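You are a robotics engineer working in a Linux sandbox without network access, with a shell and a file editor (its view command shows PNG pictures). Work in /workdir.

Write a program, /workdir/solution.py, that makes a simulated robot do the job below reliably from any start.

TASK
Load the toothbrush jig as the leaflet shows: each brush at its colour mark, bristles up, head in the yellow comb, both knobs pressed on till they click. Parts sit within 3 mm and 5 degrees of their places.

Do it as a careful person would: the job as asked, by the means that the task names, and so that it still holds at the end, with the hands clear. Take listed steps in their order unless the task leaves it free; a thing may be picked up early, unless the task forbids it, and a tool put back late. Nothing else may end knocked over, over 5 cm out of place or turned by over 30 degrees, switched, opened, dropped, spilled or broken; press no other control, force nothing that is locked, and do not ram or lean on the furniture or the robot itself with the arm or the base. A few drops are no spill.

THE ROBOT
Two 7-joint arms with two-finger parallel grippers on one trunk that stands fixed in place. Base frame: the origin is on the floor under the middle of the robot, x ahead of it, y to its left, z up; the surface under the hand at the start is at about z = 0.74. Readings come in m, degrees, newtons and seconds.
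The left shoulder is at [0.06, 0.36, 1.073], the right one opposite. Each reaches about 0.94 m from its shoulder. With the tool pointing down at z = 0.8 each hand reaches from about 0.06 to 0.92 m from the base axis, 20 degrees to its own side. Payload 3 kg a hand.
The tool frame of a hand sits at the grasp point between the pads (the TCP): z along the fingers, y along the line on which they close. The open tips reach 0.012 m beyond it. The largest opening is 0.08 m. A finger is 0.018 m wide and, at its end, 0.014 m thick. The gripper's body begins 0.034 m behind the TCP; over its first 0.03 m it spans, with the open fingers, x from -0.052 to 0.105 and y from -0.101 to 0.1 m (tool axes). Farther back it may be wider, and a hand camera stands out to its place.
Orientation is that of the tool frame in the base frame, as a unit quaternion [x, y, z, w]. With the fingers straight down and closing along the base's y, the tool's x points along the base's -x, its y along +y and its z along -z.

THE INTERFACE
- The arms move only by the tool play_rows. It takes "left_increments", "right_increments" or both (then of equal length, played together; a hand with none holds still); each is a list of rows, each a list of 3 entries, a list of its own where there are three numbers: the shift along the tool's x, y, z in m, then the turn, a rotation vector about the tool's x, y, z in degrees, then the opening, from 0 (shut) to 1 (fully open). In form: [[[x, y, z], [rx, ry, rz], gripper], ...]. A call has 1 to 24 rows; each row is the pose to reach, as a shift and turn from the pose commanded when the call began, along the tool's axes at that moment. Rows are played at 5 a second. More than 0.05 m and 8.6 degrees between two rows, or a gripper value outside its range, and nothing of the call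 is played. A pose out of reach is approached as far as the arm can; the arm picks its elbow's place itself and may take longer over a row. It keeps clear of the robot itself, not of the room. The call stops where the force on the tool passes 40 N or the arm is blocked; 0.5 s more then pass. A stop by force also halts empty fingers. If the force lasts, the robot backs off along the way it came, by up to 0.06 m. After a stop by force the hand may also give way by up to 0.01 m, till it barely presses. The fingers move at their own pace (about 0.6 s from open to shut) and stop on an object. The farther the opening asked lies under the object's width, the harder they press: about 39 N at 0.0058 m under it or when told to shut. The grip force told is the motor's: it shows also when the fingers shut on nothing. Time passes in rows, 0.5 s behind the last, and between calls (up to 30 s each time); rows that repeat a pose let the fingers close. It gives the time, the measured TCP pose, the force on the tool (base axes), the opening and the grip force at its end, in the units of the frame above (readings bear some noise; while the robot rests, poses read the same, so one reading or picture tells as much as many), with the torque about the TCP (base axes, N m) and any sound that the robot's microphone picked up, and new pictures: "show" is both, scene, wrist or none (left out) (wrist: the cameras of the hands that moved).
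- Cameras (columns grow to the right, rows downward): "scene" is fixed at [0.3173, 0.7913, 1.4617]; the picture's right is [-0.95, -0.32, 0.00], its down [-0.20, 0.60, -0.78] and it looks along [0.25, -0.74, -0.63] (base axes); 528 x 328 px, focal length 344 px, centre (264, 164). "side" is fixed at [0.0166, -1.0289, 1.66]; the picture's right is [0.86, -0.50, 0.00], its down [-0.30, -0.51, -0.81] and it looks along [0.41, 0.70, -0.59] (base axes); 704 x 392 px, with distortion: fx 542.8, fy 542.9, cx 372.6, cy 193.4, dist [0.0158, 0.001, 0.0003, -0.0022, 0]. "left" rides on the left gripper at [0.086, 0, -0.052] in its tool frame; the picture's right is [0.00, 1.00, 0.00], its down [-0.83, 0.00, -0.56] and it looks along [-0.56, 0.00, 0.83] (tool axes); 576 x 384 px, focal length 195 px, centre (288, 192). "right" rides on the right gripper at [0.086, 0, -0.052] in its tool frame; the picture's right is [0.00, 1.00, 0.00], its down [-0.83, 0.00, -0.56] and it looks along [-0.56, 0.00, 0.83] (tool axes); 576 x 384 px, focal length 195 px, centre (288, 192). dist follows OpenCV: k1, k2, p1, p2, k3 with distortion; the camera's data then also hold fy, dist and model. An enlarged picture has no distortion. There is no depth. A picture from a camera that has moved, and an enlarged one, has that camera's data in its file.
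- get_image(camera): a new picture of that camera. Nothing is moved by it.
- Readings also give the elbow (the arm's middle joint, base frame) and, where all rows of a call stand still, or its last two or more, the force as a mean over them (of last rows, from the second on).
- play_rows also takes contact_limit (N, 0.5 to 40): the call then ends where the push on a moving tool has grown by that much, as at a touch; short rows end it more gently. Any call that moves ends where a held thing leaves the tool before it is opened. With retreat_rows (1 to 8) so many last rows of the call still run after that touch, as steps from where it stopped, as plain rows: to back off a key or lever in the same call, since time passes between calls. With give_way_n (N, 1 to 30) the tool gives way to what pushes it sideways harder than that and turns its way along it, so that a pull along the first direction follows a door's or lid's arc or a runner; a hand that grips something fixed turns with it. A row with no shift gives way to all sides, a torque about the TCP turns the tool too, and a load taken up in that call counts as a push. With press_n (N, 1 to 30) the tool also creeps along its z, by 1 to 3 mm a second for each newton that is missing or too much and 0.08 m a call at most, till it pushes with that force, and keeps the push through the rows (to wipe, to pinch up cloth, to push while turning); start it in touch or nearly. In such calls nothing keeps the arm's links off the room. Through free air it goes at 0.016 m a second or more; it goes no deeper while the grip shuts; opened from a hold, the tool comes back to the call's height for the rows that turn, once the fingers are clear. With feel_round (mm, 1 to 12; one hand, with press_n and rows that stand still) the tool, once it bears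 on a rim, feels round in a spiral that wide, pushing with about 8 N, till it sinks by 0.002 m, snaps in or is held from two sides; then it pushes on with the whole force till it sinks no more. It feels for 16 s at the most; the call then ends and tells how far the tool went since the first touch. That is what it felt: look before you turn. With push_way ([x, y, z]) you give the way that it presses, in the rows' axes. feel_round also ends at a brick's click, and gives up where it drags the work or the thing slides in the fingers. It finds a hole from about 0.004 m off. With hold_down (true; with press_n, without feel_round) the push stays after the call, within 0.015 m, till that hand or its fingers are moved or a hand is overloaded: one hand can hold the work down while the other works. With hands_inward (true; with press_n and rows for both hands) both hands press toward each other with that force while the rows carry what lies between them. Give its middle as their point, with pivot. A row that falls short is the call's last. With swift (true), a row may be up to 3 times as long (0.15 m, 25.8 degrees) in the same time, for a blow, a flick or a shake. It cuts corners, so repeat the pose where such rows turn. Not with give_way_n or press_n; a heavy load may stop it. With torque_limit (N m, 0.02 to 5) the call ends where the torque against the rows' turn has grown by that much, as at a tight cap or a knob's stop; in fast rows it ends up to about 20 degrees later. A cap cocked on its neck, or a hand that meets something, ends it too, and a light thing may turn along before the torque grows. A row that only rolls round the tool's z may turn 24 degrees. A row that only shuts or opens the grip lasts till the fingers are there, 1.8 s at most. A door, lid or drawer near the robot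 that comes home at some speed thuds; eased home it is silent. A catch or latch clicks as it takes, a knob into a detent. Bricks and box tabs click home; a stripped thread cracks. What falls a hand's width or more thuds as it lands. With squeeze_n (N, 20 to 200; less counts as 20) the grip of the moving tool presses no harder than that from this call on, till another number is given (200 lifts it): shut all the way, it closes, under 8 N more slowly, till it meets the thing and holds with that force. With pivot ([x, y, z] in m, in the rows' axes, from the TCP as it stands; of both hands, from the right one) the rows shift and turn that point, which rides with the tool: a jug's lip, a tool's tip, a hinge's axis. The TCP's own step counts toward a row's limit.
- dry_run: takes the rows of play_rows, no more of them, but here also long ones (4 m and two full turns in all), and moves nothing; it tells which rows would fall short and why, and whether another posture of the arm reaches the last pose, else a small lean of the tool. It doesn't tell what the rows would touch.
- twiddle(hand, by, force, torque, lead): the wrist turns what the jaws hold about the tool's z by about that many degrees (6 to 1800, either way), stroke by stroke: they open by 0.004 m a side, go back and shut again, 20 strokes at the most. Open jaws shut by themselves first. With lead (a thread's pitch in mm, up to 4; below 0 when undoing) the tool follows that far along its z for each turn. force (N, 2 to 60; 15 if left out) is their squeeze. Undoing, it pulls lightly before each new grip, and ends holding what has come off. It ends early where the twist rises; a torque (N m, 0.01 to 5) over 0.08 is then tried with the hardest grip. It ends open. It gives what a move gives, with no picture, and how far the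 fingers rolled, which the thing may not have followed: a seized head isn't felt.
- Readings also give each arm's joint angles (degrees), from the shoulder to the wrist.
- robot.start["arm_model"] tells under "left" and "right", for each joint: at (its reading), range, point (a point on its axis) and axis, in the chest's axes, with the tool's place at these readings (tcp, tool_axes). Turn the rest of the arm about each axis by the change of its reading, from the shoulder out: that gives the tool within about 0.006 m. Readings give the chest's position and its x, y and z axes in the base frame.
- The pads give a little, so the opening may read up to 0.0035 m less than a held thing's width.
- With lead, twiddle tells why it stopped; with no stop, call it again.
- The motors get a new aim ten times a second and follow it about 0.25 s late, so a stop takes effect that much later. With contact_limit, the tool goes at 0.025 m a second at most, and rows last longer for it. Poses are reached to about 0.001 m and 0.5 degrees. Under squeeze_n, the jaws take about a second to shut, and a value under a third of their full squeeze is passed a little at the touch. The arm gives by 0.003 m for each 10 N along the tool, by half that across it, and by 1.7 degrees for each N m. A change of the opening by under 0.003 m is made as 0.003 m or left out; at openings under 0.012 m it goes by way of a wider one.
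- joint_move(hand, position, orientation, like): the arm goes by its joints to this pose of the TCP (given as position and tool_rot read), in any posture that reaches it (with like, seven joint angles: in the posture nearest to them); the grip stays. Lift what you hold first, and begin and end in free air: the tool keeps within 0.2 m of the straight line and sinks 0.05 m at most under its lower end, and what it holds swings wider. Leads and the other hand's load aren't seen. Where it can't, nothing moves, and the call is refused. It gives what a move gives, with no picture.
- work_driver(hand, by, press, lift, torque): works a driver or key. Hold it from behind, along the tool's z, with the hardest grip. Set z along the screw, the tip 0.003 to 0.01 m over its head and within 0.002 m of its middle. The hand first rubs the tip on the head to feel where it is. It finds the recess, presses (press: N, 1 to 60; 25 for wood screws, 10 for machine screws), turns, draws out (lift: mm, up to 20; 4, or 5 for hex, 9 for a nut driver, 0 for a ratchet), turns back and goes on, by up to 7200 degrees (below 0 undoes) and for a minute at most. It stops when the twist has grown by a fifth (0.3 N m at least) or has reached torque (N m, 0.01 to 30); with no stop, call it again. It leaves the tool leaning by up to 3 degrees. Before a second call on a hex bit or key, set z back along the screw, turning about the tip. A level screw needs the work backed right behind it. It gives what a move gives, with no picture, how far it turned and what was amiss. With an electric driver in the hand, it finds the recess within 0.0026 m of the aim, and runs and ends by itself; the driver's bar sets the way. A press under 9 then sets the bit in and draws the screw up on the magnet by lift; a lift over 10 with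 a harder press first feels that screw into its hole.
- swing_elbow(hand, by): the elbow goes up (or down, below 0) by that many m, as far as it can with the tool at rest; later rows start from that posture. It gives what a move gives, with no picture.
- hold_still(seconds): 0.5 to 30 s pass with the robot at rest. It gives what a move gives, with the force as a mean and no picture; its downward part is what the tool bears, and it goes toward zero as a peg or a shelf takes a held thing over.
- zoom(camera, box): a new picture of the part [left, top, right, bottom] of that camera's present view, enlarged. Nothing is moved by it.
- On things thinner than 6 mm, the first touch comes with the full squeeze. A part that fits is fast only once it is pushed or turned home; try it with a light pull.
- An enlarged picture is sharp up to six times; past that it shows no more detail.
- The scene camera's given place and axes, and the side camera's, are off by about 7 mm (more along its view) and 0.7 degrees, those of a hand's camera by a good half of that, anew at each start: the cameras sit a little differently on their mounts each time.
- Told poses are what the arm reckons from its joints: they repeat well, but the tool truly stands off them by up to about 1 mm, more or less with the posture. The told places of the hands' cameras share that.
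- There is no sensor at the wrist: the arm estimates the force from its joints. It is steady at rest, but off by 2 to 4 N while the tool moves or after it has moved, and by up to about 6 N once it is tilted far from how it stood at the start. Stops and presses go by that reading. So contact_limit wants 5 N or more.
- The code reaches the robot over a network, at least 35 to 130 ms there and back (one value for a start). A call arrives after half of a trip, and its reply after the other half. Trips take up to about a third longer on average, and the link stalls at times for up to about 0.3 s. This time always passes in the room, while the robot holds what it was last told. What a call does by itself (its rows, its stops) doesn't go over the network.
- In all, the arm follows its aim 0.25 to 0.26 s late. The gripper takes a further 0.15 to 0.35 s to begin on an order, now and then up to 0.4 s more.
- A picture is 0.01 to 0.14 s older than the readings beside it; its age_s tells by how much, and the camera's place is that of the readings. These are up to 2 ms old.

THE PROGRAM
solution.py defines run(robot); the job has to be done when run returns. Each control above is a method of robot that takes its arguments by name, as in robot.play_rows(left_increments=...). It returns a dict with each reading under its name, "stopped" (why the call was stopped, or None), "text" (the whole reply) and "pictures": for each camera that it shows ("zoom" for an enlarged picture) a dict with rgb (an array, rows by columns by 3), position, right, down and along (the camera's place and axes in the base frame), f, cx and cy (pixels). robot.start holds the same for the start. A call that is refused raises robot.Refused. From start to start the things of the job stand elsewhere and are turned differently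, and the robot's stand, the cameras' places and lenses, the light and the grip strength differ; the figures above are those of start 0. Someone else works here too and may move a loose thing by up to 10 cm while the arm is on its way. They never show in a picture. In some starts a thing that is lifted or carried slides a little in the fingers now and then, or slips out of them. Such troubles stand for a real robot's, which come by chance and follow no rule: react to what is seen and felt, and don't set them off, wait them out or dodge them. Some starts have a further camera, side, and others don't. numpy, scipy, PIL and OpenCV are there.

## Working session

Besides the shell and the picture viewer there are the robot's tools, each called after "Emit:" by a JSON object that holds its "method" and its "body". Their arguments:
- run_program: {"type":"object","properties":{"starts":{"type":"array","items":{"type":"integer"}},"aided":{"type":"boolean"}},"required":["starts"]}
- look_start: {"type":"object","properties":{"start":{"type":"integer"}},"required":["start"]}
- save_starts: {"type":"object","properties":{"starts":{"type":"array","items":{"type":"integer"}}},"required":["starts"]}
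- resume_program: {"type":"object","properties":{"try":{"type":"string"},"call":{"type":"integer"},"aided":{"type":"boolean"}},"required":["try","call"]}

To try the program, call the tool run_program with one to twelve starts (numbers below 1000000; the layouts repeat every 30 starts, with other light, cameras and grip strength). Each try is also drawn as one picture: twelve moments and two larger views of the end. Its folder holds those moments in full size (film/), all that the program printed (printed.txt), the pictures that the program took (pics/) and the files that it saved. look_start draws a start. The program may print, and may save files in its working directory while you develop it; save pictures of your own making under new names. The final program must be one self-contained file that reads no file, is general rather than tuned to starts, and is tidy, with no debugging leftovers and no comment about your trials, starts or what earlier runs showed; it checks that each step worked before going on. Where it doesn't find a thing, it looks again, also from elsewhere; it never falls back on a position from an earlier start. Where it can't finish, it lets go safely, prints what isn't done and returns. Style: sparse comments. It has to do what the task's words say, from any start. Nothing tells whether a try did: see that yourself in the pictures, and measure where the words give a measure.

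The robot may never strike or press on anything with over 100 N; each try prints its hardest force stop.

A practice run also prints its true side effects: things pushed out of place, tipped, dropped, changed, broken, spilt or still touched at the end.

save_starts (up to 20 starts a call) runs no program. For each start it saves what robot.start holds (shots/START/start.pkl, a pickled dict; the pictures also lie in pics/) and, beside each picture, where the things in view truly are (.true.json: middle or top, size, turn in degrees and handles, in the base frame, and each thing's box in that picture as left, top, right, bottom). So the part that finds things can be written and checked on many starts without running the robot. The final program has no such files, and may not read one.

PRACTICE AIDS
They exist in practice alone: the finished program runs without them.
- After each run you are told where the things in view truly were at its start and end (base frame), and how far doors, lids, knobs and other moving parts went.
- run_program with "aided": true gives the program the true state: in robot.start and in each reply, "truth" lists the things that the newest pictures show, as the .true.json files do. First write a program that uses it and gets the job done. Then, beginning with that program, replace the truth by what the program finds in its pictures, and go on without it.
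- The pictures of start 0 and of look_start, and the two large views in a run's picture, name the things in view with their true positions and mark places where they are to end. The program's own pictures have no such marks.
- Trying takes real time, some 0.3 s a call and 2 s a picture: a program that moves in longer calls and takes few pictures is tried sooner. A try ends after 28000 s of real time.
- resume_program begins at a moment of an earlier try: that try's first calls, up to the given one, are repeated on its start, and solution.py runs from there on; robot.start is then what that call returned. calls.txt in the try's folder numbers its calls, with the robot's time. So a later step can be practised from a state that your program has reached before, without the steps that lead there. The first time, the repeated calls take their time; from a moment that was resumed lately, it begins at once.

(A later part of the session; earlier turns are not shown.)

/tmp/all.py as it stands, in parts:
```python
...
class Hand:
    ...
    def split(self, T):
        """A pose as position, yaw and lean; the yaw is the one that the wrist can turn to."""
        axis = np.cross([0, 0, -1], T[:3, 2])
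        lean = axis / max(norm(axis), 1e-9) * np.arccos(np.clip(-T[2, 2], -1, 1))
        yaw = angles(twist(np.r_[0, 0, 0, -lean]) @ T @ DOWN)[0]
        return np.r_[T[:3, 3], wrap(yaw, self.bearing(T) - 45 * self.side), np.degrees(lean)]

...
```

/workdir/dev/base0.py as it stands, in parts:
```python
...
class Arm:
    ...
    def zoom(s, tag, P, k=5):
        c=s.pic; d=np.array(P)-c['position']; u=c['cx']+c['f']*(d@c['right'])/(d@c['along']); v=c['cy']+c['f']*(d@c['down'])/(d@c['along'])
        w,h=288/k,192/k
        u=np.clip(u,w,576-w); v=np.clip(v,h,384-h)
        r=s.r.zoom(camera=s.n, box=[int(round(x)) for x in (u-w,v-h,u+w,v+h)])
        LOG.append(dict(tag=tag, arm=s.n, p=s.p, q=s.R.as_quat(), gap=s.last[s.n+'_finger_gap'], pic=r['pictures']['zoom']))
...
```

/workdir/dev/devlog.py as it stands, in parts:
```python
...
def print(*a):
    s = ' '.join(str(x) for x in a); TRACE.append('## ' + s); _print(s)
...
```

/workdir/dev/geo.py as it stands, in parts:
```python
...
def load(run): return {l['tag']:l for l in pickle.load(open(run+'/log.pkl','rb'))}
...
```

Emit:
{"method": "run_program", "body": {"starts": [148], "aided": false}}

```text
start 148: the program ran to its end; ended at 803 s after 476 calls; force stops 0; side effects: none; picture: runs/058_start148/film.png
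truly, at the start (base frame, m): handle comb middle [0.406, 0.092, 0.753], turned 14.0 degrees; neck comb middle [0.825, 0.121, 0.753], turned -90.0 degrees; sample toothbrush middle [0.472, 0.405, 0.749], turned 131.0 degrees; sample toothbrush middle [0.479, -0.249, 0.749], turned 49.0 degrees; sample toothbrush middle [0.685, 0.451, 0.749], turned 90.0 degrees; sample toothbrush middle [0.59, -0.258, 0.749], turned -80.0 degrees; sample toothbrush middle [0.861, 0.402, 0.749], turned -65.0 degrees; sample toothbrush middle [0.744, -0.24, 0.749], turned -88.0 degrees; sample toothbrush middle [0.584, 0.401, 0.749], turned 84.0 degrees; sample toothbrush middle [0.936, -0.255, 0.749], turned -145.0 degrees; sample toothbrush middle [0.693, -0.244, 0.749], turned -86.0 degrees; sample toothbrush middle [0.755, 0.4, 0.749], turned -111.0 degrees; keeper bar middle [0.878, 0.097, 0.745], turned -91.0 degrees; push knob middle [0.466, 0.223, 0.749], turned 70.0 degrees; push knob middle [0.481, -0.096, 0.749], turned -157.0 degrees
truly, at the end (base frame, m): handle comb middle [0.635, 0.101, 0.763], turned 90.0 degrees; neck comb middle [0.732, 0.101, 0.763], turned -90.0 degrees; sample toothbrush middle [0.684, 0.232, 0.775], turned 0.0 degrees; sample toothbrush middle [0.684, 0.203, 0.775], turned 0.0 degrees; sample toothbrush middle [0.684, 0.174, 0.775], turned 0.0 degrees; sample toothbrush middle [0.683, 0.058, 0.775], turned 0.0 degrees; sample toothbrush middle [0.683, 0.144, 0.775], turned 0.0 degrees; sample toothbrush middle [0.683, 0.086, 0.775], turned 0.0 degrees; sample toothbrush middle [0.683, 0.116, 0.775], turned 0.0 degrees; sample toothbrush middle [0.684, 0.029, 0.775], turned 0.0 degrees; sample toothbrush middle [0.685, -0.03, 0.775],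 turned 0.0 degrees; sample toothbrush middle [0.683, 0.0, 0.775], turned 0.0 degrees; keeper bar middle [0.69, 0.1, 0.784], turned -90.0 degrees; push knob middle [0.689, 0.266, 0.799], turned 69.0 degrees; push knob middle [0.689, -0.066, 0.799], turned -157.0 degrees
Looking again: the orange brush is not where it was.
The jig is loaded.
real 567 cpu 63
```

```bash
cd /workdir/runs/057_start148; python3 - <<'E'
import glob,json,re,cv2,numpy as np
fs=sorted(glob.glob('pics/*.png'),key=lambda f:int(f[5:].split('_')[0]))
fs=[f for f in fs if 535<=int(f[5:].split('_')[0])<=602]
ims=[]
for f in fs:
    j=json.load(open(f[:-4]+'.json')); print(f[5:-4],j['position'],round(j['f']))
    im=cv2.resize(cv2.imread(f),(384,256),interpolation=cv2.INTER_AREA)
    cv2.putText(im,f[5:-4],(2,14),0,0.55,(0,0,255),2); ims.append(im)
while len(ims)%4: ims.append(ims[0]*0)
cv2.imwrite('/tmp/a.png',np.vstack([np.hstack(ims[i:i+4]) for i in range(0,len(ims),4)]))
E
sed -n 490,560p calls.txt | tr '\n' ';'
```

```text
535_zoom [0.4985, -0.0461, 0.9297] 277
537_zoom [0.584, 0.0407, 0.9297] 378
542_zoom [0.6249, 0.2009, 0.8864] 254
546_left [0.7342, 0.3158, 0.9415] 195
548_left [0.6584, 0.3802, 1.0526] 195
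550_left [0.4872, 0.4186, 1.0515] 195
552_left [0.3737, 0.2992, 1.0709] 195
556_right [0.7332, -0.1165, 0.9413] 195
558_right [0.6575, -0.18, 1.0516] 195
560_right [0.4869, -0.219, 1.0512] 195
562_right [0.3719, -0.099, 1.0703] 195
569_zoom [0.772, 0.2014, 0.9289] 249
571_zoom [0.685, 0.2868, 0.9301] 303
573_zoom [0.5982, 0.2021, 0.9299] 250
576_zoom [0.6892, 0.1793, 0.9197] 290
584_left [0.5446, 0.2926, 1.0118] 195
588_zoom [0.7695, 0.1039, 0.931] 268
590_zoom [0.7338, 0.2201, 0.9295] 347
592_zoom [0.6168, 0.1835, 0.9306] 267
594_zoom [0.6525, 0.0679, 0.9297] 346
596_zoom [0.5843, 0.2144, 0.8876] 295
601_left [0.5866, 0.2149, 0.8728] 195
490 897.1 s zoom;491 898.3 s play_rows;492 899.9 s play_rows;493 904.1 s play_rows;494 904.2 s get_image;495 907.9 s play_rows;496 908.0 s get_image;497 910.0 s play_rows;498 910.1 s get_image;499 912.2 s play_rows;500 912.3 s get_image;501 915.3 s play_rows;502 919.4 s play_rows;503 920.6 s play_rows;504 920.7 s get_image;505 924.4 s play_rows;506 924.5 s get_image;507 926.5 s play_rows;508 926.6 s get_image;509 928.6 s play_rows;510 928.8 s get_image;511 949.4 s play_rows;512 950.4 s play_rows;513 952.2 s joint_move;514 955.6 s play_rows;515 959.1 s play_rows;516 959.2 s zoom;517 963.0 s play_rows;518 963.2 s zoom;519 966.8 s play_rows;520 966.9 s zoom;521 974.6 s play_rows;522 978.2 s play_rows;523 978.5 s zoom;524 979.8 s play_rows;525 981.0 s play_rows;526 984.4 s play_rows;527 986.1 s play_rows;528 987.2 s play_rows;529 991.5 s play_rows;530 995.3 s play_rows;531 995.4 s get_image;532 1000.0 s play_rows;533 1003.5 s play_rows;534 1003.7 s zoom;535 1007.5 s play_rows;536 1007.6 s zoom;537 1011.4 s play_rows;538 1011.5 s zoom;539 1015.4 s play_rows;540 1015.5 s zoom;541 1026.3 s play_rows;542 1026.5 s zoom;543 1028.0 s play_rows;544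 1029.6 s play_rows;545 1030.8 s play_rows;546 1032.2 s play_rows;547 1032.3 s get_image;548 1034.8 s play_rows;549 1035.0 s get_image;550 1036.3 s play_rows;551 1037.7 s play_rows;552 1038.7 s play_rows;553 1040.3 s play_rows;554 1041.9 s play_rows;555 1044.5 s play_rows;556 1044.6 s get_image;557 1049.8 s play_rows;558 1050.0 s zoom;559 1053.8 s play_rows;560 1053.9 s zoom;
```

View /tmp/a.png

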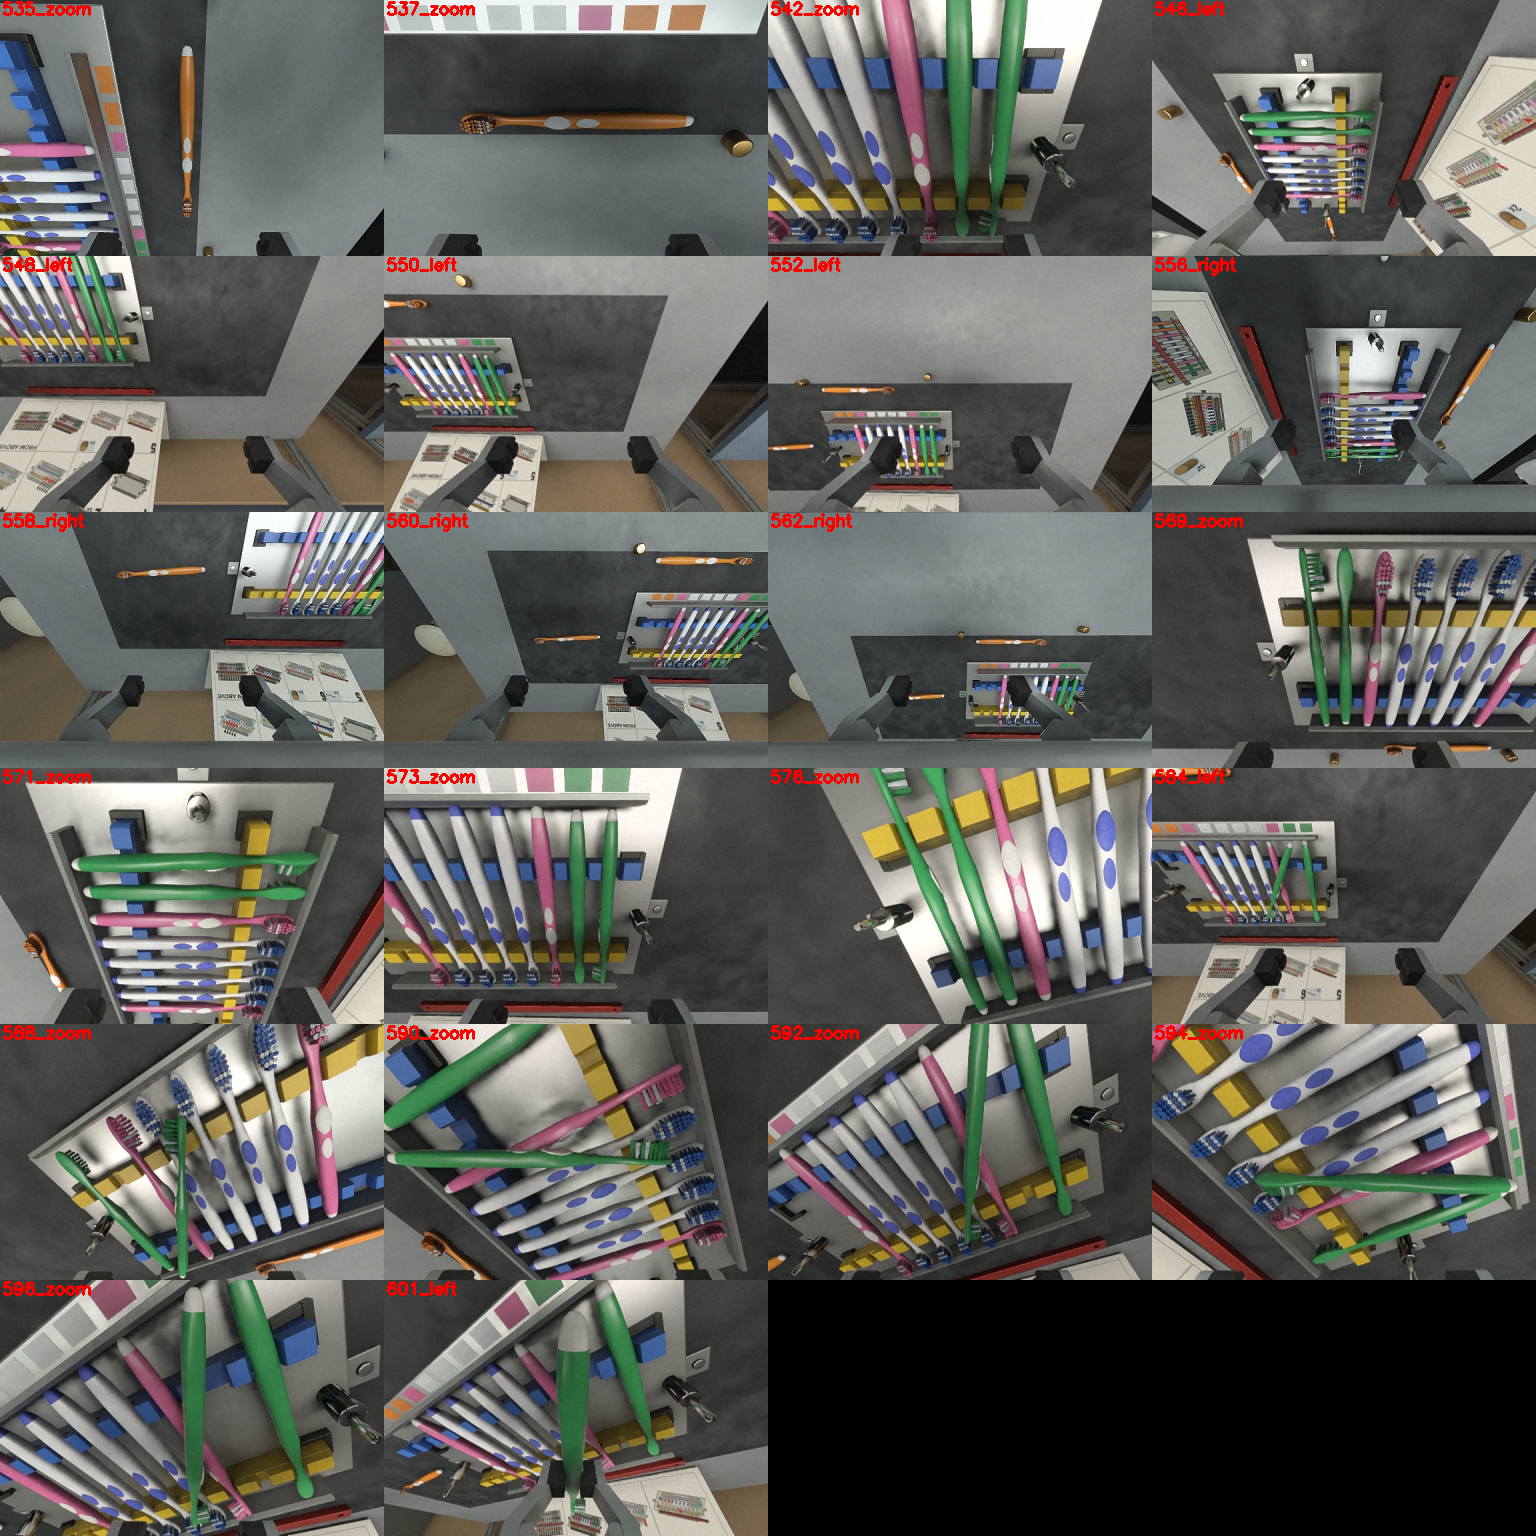

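```bash
cd /workdir/runs/057_start148; python3 - <<'E'
import glob,json,re,cv2,numpy as np
fs=sorted(glob.glob('pics/*.png'),key=lambda f:int(f[5:].split('_')[0]))
fs=[f for f in fs if 273<=int(f[5:].split('_')[0])<=392 or 420<=int(f[5:].split('_')[0])<=453]
ims=[]
for f in fs:
    j=json.load(open(f[:-4]+'.json')); print(f[5:-4],j['position'],round(j['f']),end='; ')
    im=cv2.resize(cv2.imread(f),(288,192),interpolation=cv2.INTER_AREA)
    cv2.putText(im,f[5:-4],(2,14),0,0.55,(0,0,255),2); ims.append(im)
while len(ims)%6: ims.append(ims[0]*0)
cv2.imwrite('/tmp/a.png',np.vstack([np.hstack(ims[i:i+6]) for i in range(0,len(ims),6)]))
E
echo; sed -n 245,345p calls.txt | sed 's/play_rows/p/;s/get_image/IMG/;s/ s / /' | tr '\n' ';'
```

```text
273_zoom [0.7633, 0.0574, 0.8869] 285; 277_zoom [0.8187, -0.3401, 0.823] 468; 282_right [0.8189, -0.3371, 0.8084] 195; 284_right [0.7791, -0.3554, 0.8076] 195; 293_left [0.7333, 0.3154, 0.9422] 195; 295_left [0.659, 0.3803, 1.052] 195; 297_left [0.4878, 0.4191, 1.0527] 195; 299_left [0.3739, 0.2996, 1.0719] 195; 304_right [0.7334, -0.1163, 0.9419] 195; 306_right [0.6566, -0.1793, 1.0515] 195; 308_right [0.4873, -0.2194, 1.0514] 195; 310_right [0.3722, -0.0992, 1.0699] 195; 314_zoom [0.6949, -0.2089, 0.9294] 382; 316_zoom [0.7768, -0.2992, 0.9283] 280; 319_zoom [0.8678, -0.2175, 0.9293] 384; 326_zoom [0.7646, 0.1998, 0.8855] 256; 334_left [0.6241, 0.2017, 0.8534] 195; 342_zoom [0.6234, 0.2021, 0.8852] 252; 346_zoom [0.7542, 0.231, 0.8854] 256; 348_zoom [0.7639, 0.1711, 0.8864] 255; 351_zoom [0.5904, 0.1161, 0.8858] 290; 353_zoom [0.5832, 0.1434, 0.8757] 289; 361_zoom [0.7641, 0.086, 0.8876] 288; 363_zoom [0.7622, 0.0573, 0.8853] 279; 365_zoom [0.7789, -0.2912, 0.8602] 281; 371_right [0.7609, 0.0283, 0.853] 195; 379_zoom [0.7623, 0.0283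, 0.886] 280; 386_zoom [0.7887, 0.487, 0.8613] 291; 421_zoom [0.6128, 0.1301, 0.93] 266; 423_zoom [0.5807, 0.2482, 0.9304] 348; 425_zoom [0.4613, 0.2163, 0.9304] 267; 427_zoom [0.4934, 0.099, 0.9294] 347; 429_zoom [0.4413, 0.2149, 0.8573] 259; 435_left [0.4421, 0.2158, 0.8418] 195; 437_left [0.5006, 0.1722, 0.8455] 195; 444_left [0.3837, 0.0786, 1.0125] 195; 448_zoom [0.589, 0.0753, 0.9293] 345; 450_zoom [0.5, 0.1577, 0.9304] 266; 452_zoom [0.416, 0.0688, 0.9301] 347; 
245 404.1 IMG;246 407.6 p;247 407.8 IMG;248 409.1 p;249 410.4 p;250 411.6 p;251 413.2 p;252 417.8 p;253 418.8 p;254 422.8 p;255 422.9 IMG;256 426.6 p;257 426.7 IMG;258 428.7 p;259 428.8 IMG;260 430.9 p;261 431.0 IMG;262 434.0 p;263 439.1 p;264 440.1 p;265 440.2 IMG;266 443.9 p;267 444.0 IMG;268 446.1 p;269 446.3 IMG;270 448.3 p;271 448.4 IMG;272 462.5 p;273 463.5 p;274 463.6 zoom;275 467.4 p;276 467.6 zoom;277 471.4 p;278 473.0 joint_move;279 473.1 zoom;280 478.1 p;281 481.3 p;282 483.2 joint_move;283 487.0 p;284 490.4 p;285 490.5 zoom;286 494.4 p;287 497.8 p;288 498.9 p;289 500.6 p;290 501.8 p;291 503.2 p;292 504.6 p;293 504.8 IMG;294 506.4 p;295 508.0 p;296 508.8 p;297 509.8 p;298 511.1 p;299 512.8 p;300 514.3 p;301 514.4 zoom;302 517.9 p;303 521.3 p;304 521.4 zoom;305 523.1 p;306 523.3 zoom;307 526.8 p;308 530.2 p;309 530.3 zoom;310 532.0 p;311 532.1 zoom;312 536.0 p;313 537.8 joint_move;314 542.4 p;315 546.3 p;316 547.4 p;317 549.0 joint_move;318 549.1 zoom;319 550.6 p;320 550.8 zoom;321 554.7 p;322 554.8 zoom;323 556.4 p;324 558.1 p;325 559.1 p;326 560.5 p;327 564.6 p;328 564.7 IMG;329 565.9 p;330 567.4 p;331 568.2 p;332 569.2 p;333 570.6 p;334 572.2 p;335 573.2 p;336 573.4 zoom;337 577.2 p;338 580.4 p;339 581.4 p;340 583.3 joint_move;341 587.5 p;342 587.6 zoom;343 588.7 p;344 590.5 p;345 591.7 p;
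```

View /tmp/a.png

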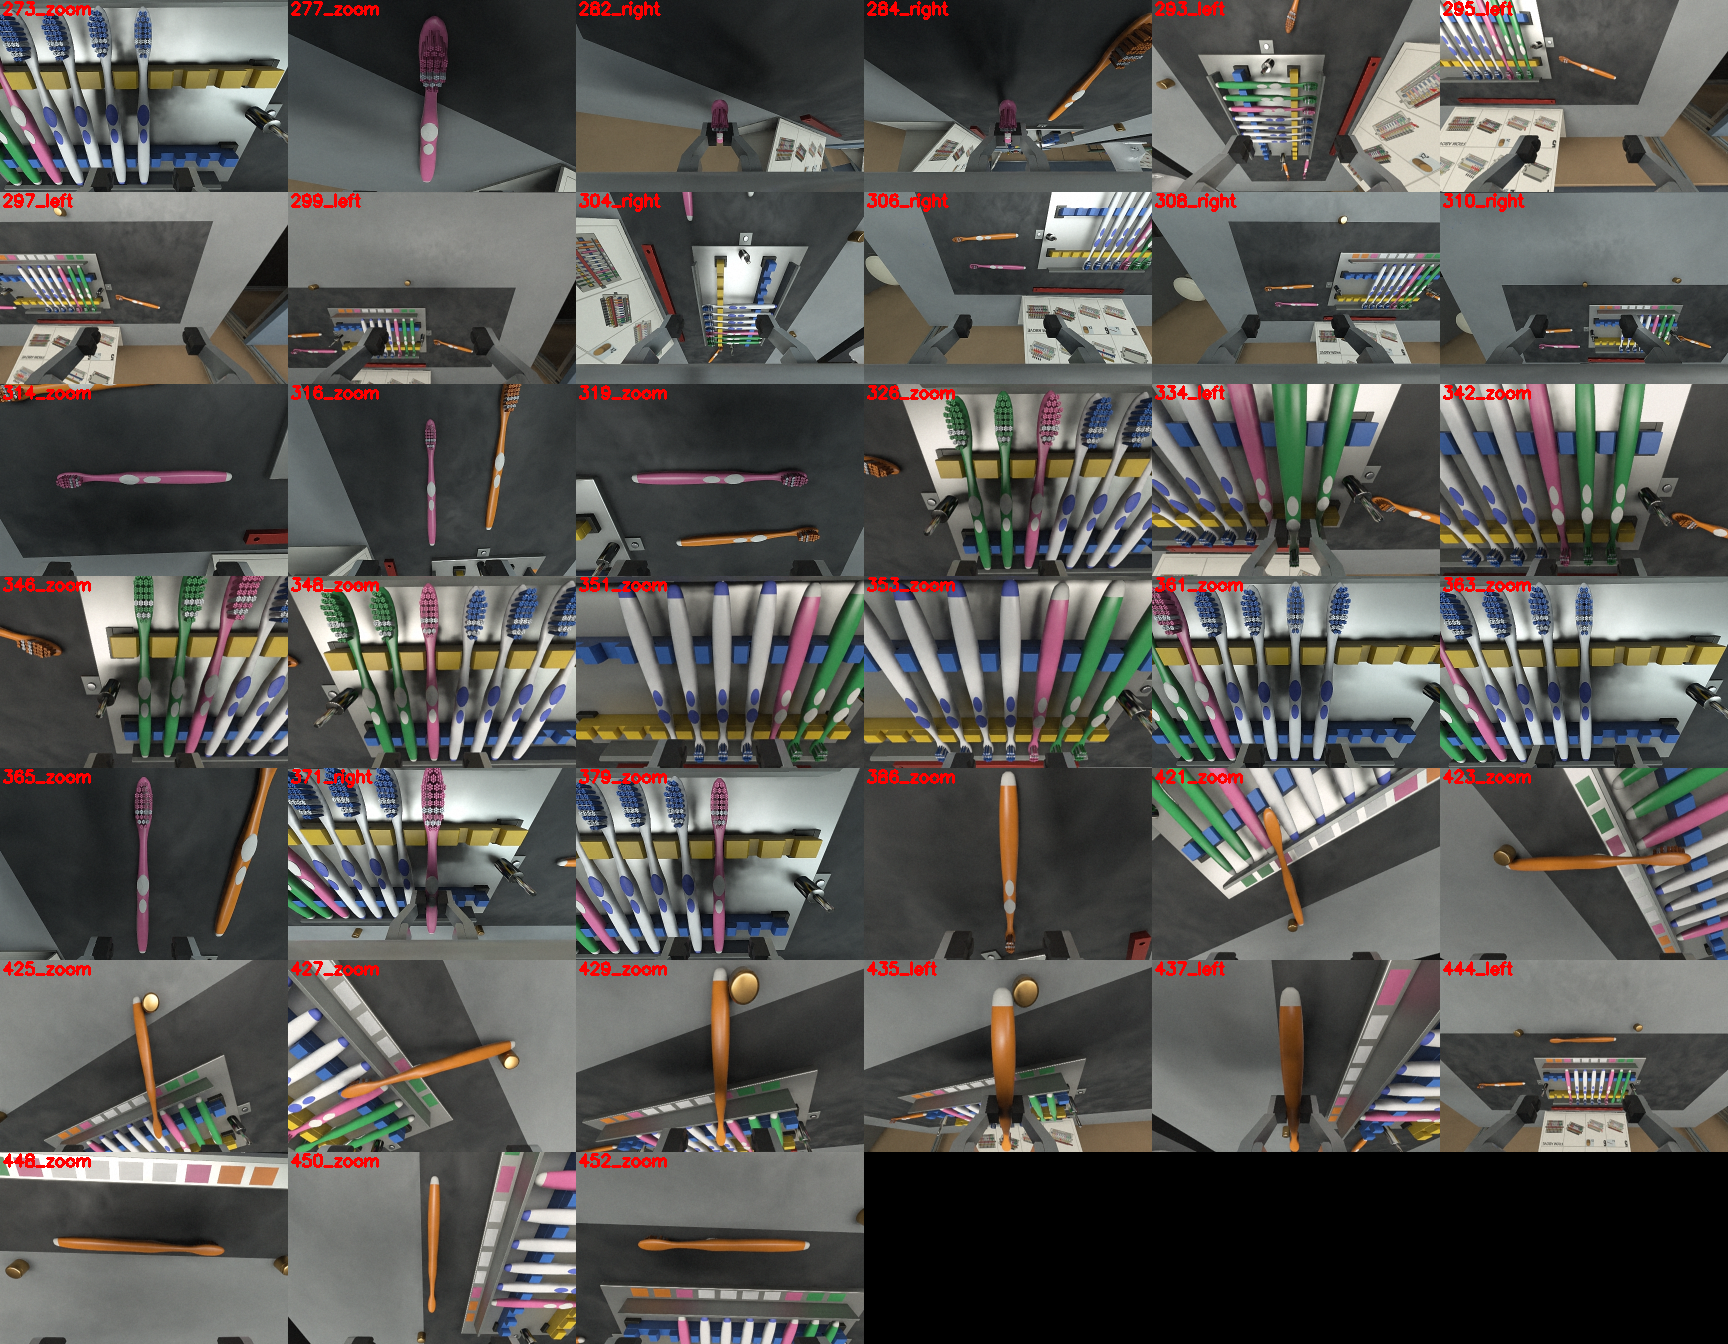

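```bash
cd /workdir; sed -n 340,356p runs/057_start148/calls.txt | tr '\n' ';'; cat > solution.py <<'E'
def run(robot):
    print(robot.start["text"])
    for c in ("left", "scene"):
        robot.get_image(camera=c)
    r = robot.zoom(camera="scene", box=[150, 80, 400, 250])
E
```

```text
340 583.3 s joint_move;341 587.5 s play_rows;342 587.6 s zoom;343 588.7 s play_rows;344 590.5 s play_rows;345 591.7 s play_rows;346 593.1 s play_rows;347 595.5 s play_rows;348 596.9 s play_rows;349 597.9 s play_rows;350 598.2 s get_image;351 600.7 s play_rows;352 601.9 s play_rows;353 603.5 s play_rows;354 605.6 s play_rows;355 605.7 s get_image;356 609.3 s play_rows;
```

Emit:
{"method": "resume_program", "body": {"try": "057_start148", "call": 347, "aided": true}}

```text
start 148: the program ran to its end; ended at 596 s after 3 calls; force stops 1, the hardest at 42 N; side effects: bj brush is still touched; picture: runs/059_start148/film.png
truly, at the start (base frame, m): handle comb middle [0.406, 0.092, 0.753], turned 14.0 degrees; neck comb middle [0.825, 0.121, 0.753], turned -90.0 degrees; sample toothbrush middle [0.472, 0.405, 0.749], turned 131.0 degrees; sample toothbrush middle [0.479, -0.249, 0.749], turned 49.0 degrees; sample toothbrush middle [0.685, 0.451, 0.749], turned 90.0 degrees; sample toothbrush middle [0.59, -0.258, 0.749], turned -80.0 degrees; sample toothbrush middle [0.861, 0.402, 0.749], turned -65.0 degrees; sample toothbrush middle [0.744, -0.24, 0.749], turned -88.0 degrees; sample toothbrush middle [0.584, 0.401, 0.749], turned 84.0 degrees; sample toothbrush middle [0.936, -0.255, 0.749], turned -145.0 degrees; sample toothbrush middle [0.693, -0.244, 0.749], turned -86.0 degrees; sample toothbrush middle [0.755, 0.4, 0.749], turned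 -111.0 degrees; keeper bar middle [0.878, 0.097, 0.745], turned -91.0 degrees; push knob middle [0.466, 0.223, 0.749], turned 70.0 degrees; push knob middle [0.481, -0.096, 0.749], turned -157.0 degrees
truly, at the end (base frame, m): handle comb middle [0.635, 0.101, 0.763], turned 90.0 degrees; neck comb middle [0.733, 0.1, 0.764], turned -90.0 degrees; sample toothbrush middle [0.688, 0.226, 0.772], turned 1.0 degrees; sample toothbrush middle [0.694, 0.207, 0.794], turned -10.0 degrees; sample toothbrush middle [0.685, 0.172, 0.776], turned 0.0 degrees; sample toothbrush middle [0.685, 0.057, 0.776], turned -1.0 degrees; sample toothbrush middle [0.684, 0.144, 0.776], turned -1.0 degrees; sample toothbrush middle [0.686, 0.086, 0.776], turned -1.0 degrees; sample toothbrush middle [0.684, 0.115, 0.776], turned -1.0 degrees; sample toothbrush middle [0.684, 0.028, 0.776], turned -1.0 degrees; sample toothbrush middle [0.693, -0.244, 0.749], turned -86.0 degrees; sample toothbrush middle [0.718, 0.263, 0.828], turned -57.0 degrees; keeper bar middle [0.878, 0.097, 0.745], turned -91.0 degrees; push knob middle [0.466, 0.223, 0.749], turned 70.0 degrees; push knob middle [0.481, -0.096, 0.749], turned -157.0 degrees; toothbrush jig leaflet middle [1.01, 0.086, 0.873], turned -92.0 degrees
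time_s: 595.5
left_position: [0.7254, 0.2495, 0.8314]
left_tool_rot: [0.506, 0.862, 0.016, -0.009]
left_force: [-2.6, 2.4, 3.1]
left_moment: [0.21, -0.27, -0.08]
left_finger_gap: 0.0106
left_grip_force: 25.9
left_joint angles: [0.8, 40.3, 10.1, 97.1, -12.5, 44.1, -43.2]
left_elbow: [0.326, 0.3421, 1.2619]
right_position: [0.6201, -0.6088, 0.9528]
right_tool_rot: [-0.003, 1.0, 0.001, -0.002]
right_force: [-1.1, 0.6, -0.2]
right_moment: [-0.14, -0.15, 0.06]
right_finger_gap: 0.0453
right_grip_force: 0.0
right_joint angles: [-23.2, 18.8, -0.8, 111.6, 0.4, 49.9, -24.6]
right_elbow: [0.2251, -0.4318, 1.3461]
left joints allow a turn about the tool's z of: [190.0, -200.0]
chest position: [-0.0001, -0.0, 1.073]
chest axes: [[1.0, -0.0002, 0.0], [0.0002, 1.0, -0.0001], [0.0, 0.0001, 1.0]]
stops so far: 1, the hardest at 42 N
stopped in row 9 (left hand): the force on the tool passed its limit at 42 N (the readings are from after the stop); the commanded pose is now the measured one
```

```bash
cd /workdir/runs/059_start148; ls pics film; python3 - <<'E'
import glob,cv2,numpy as np
fs=sorted(glob.glob('pics/*.png'))[-3:]
ims=[cv2.resize(cv2.imread(f),(768,512)) for f in fs]+[cv2.resize(cv2.imread('../057_start148/pics/386_zoom.png'),(768,512))]
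cv2.imwrite('/tmp/a.png',np.vstack([np.hstack(ims[:2]),np.hstack(ims[2:])]))
E
cat ../057_start148/pics/386_zoom.json
```

```text
film:
00_0s.png
01_22s.png
02_47s.png
03_94s.png
04_125s.png
05_157s.png
06_206s.png
07_254s.png
08_315s.png
09_418s.png
10_518s.png
11_596s.png

pics:
393_left.json
393_left.png
394_scene.json
394_scene.png
395_zoom.json
395_zoom.png
{"position": [0.7887, 0.487, 0.8613], "right": [0.9357, -0.3527, -0.0016], "down": [-0.2911, -0.7747, 0.5614], "along": [-0.1994, -0.5248, -0.8275], "f": 291.1, "cx": 295.5, "cy": 209.2, "age_s": 0.041}
```

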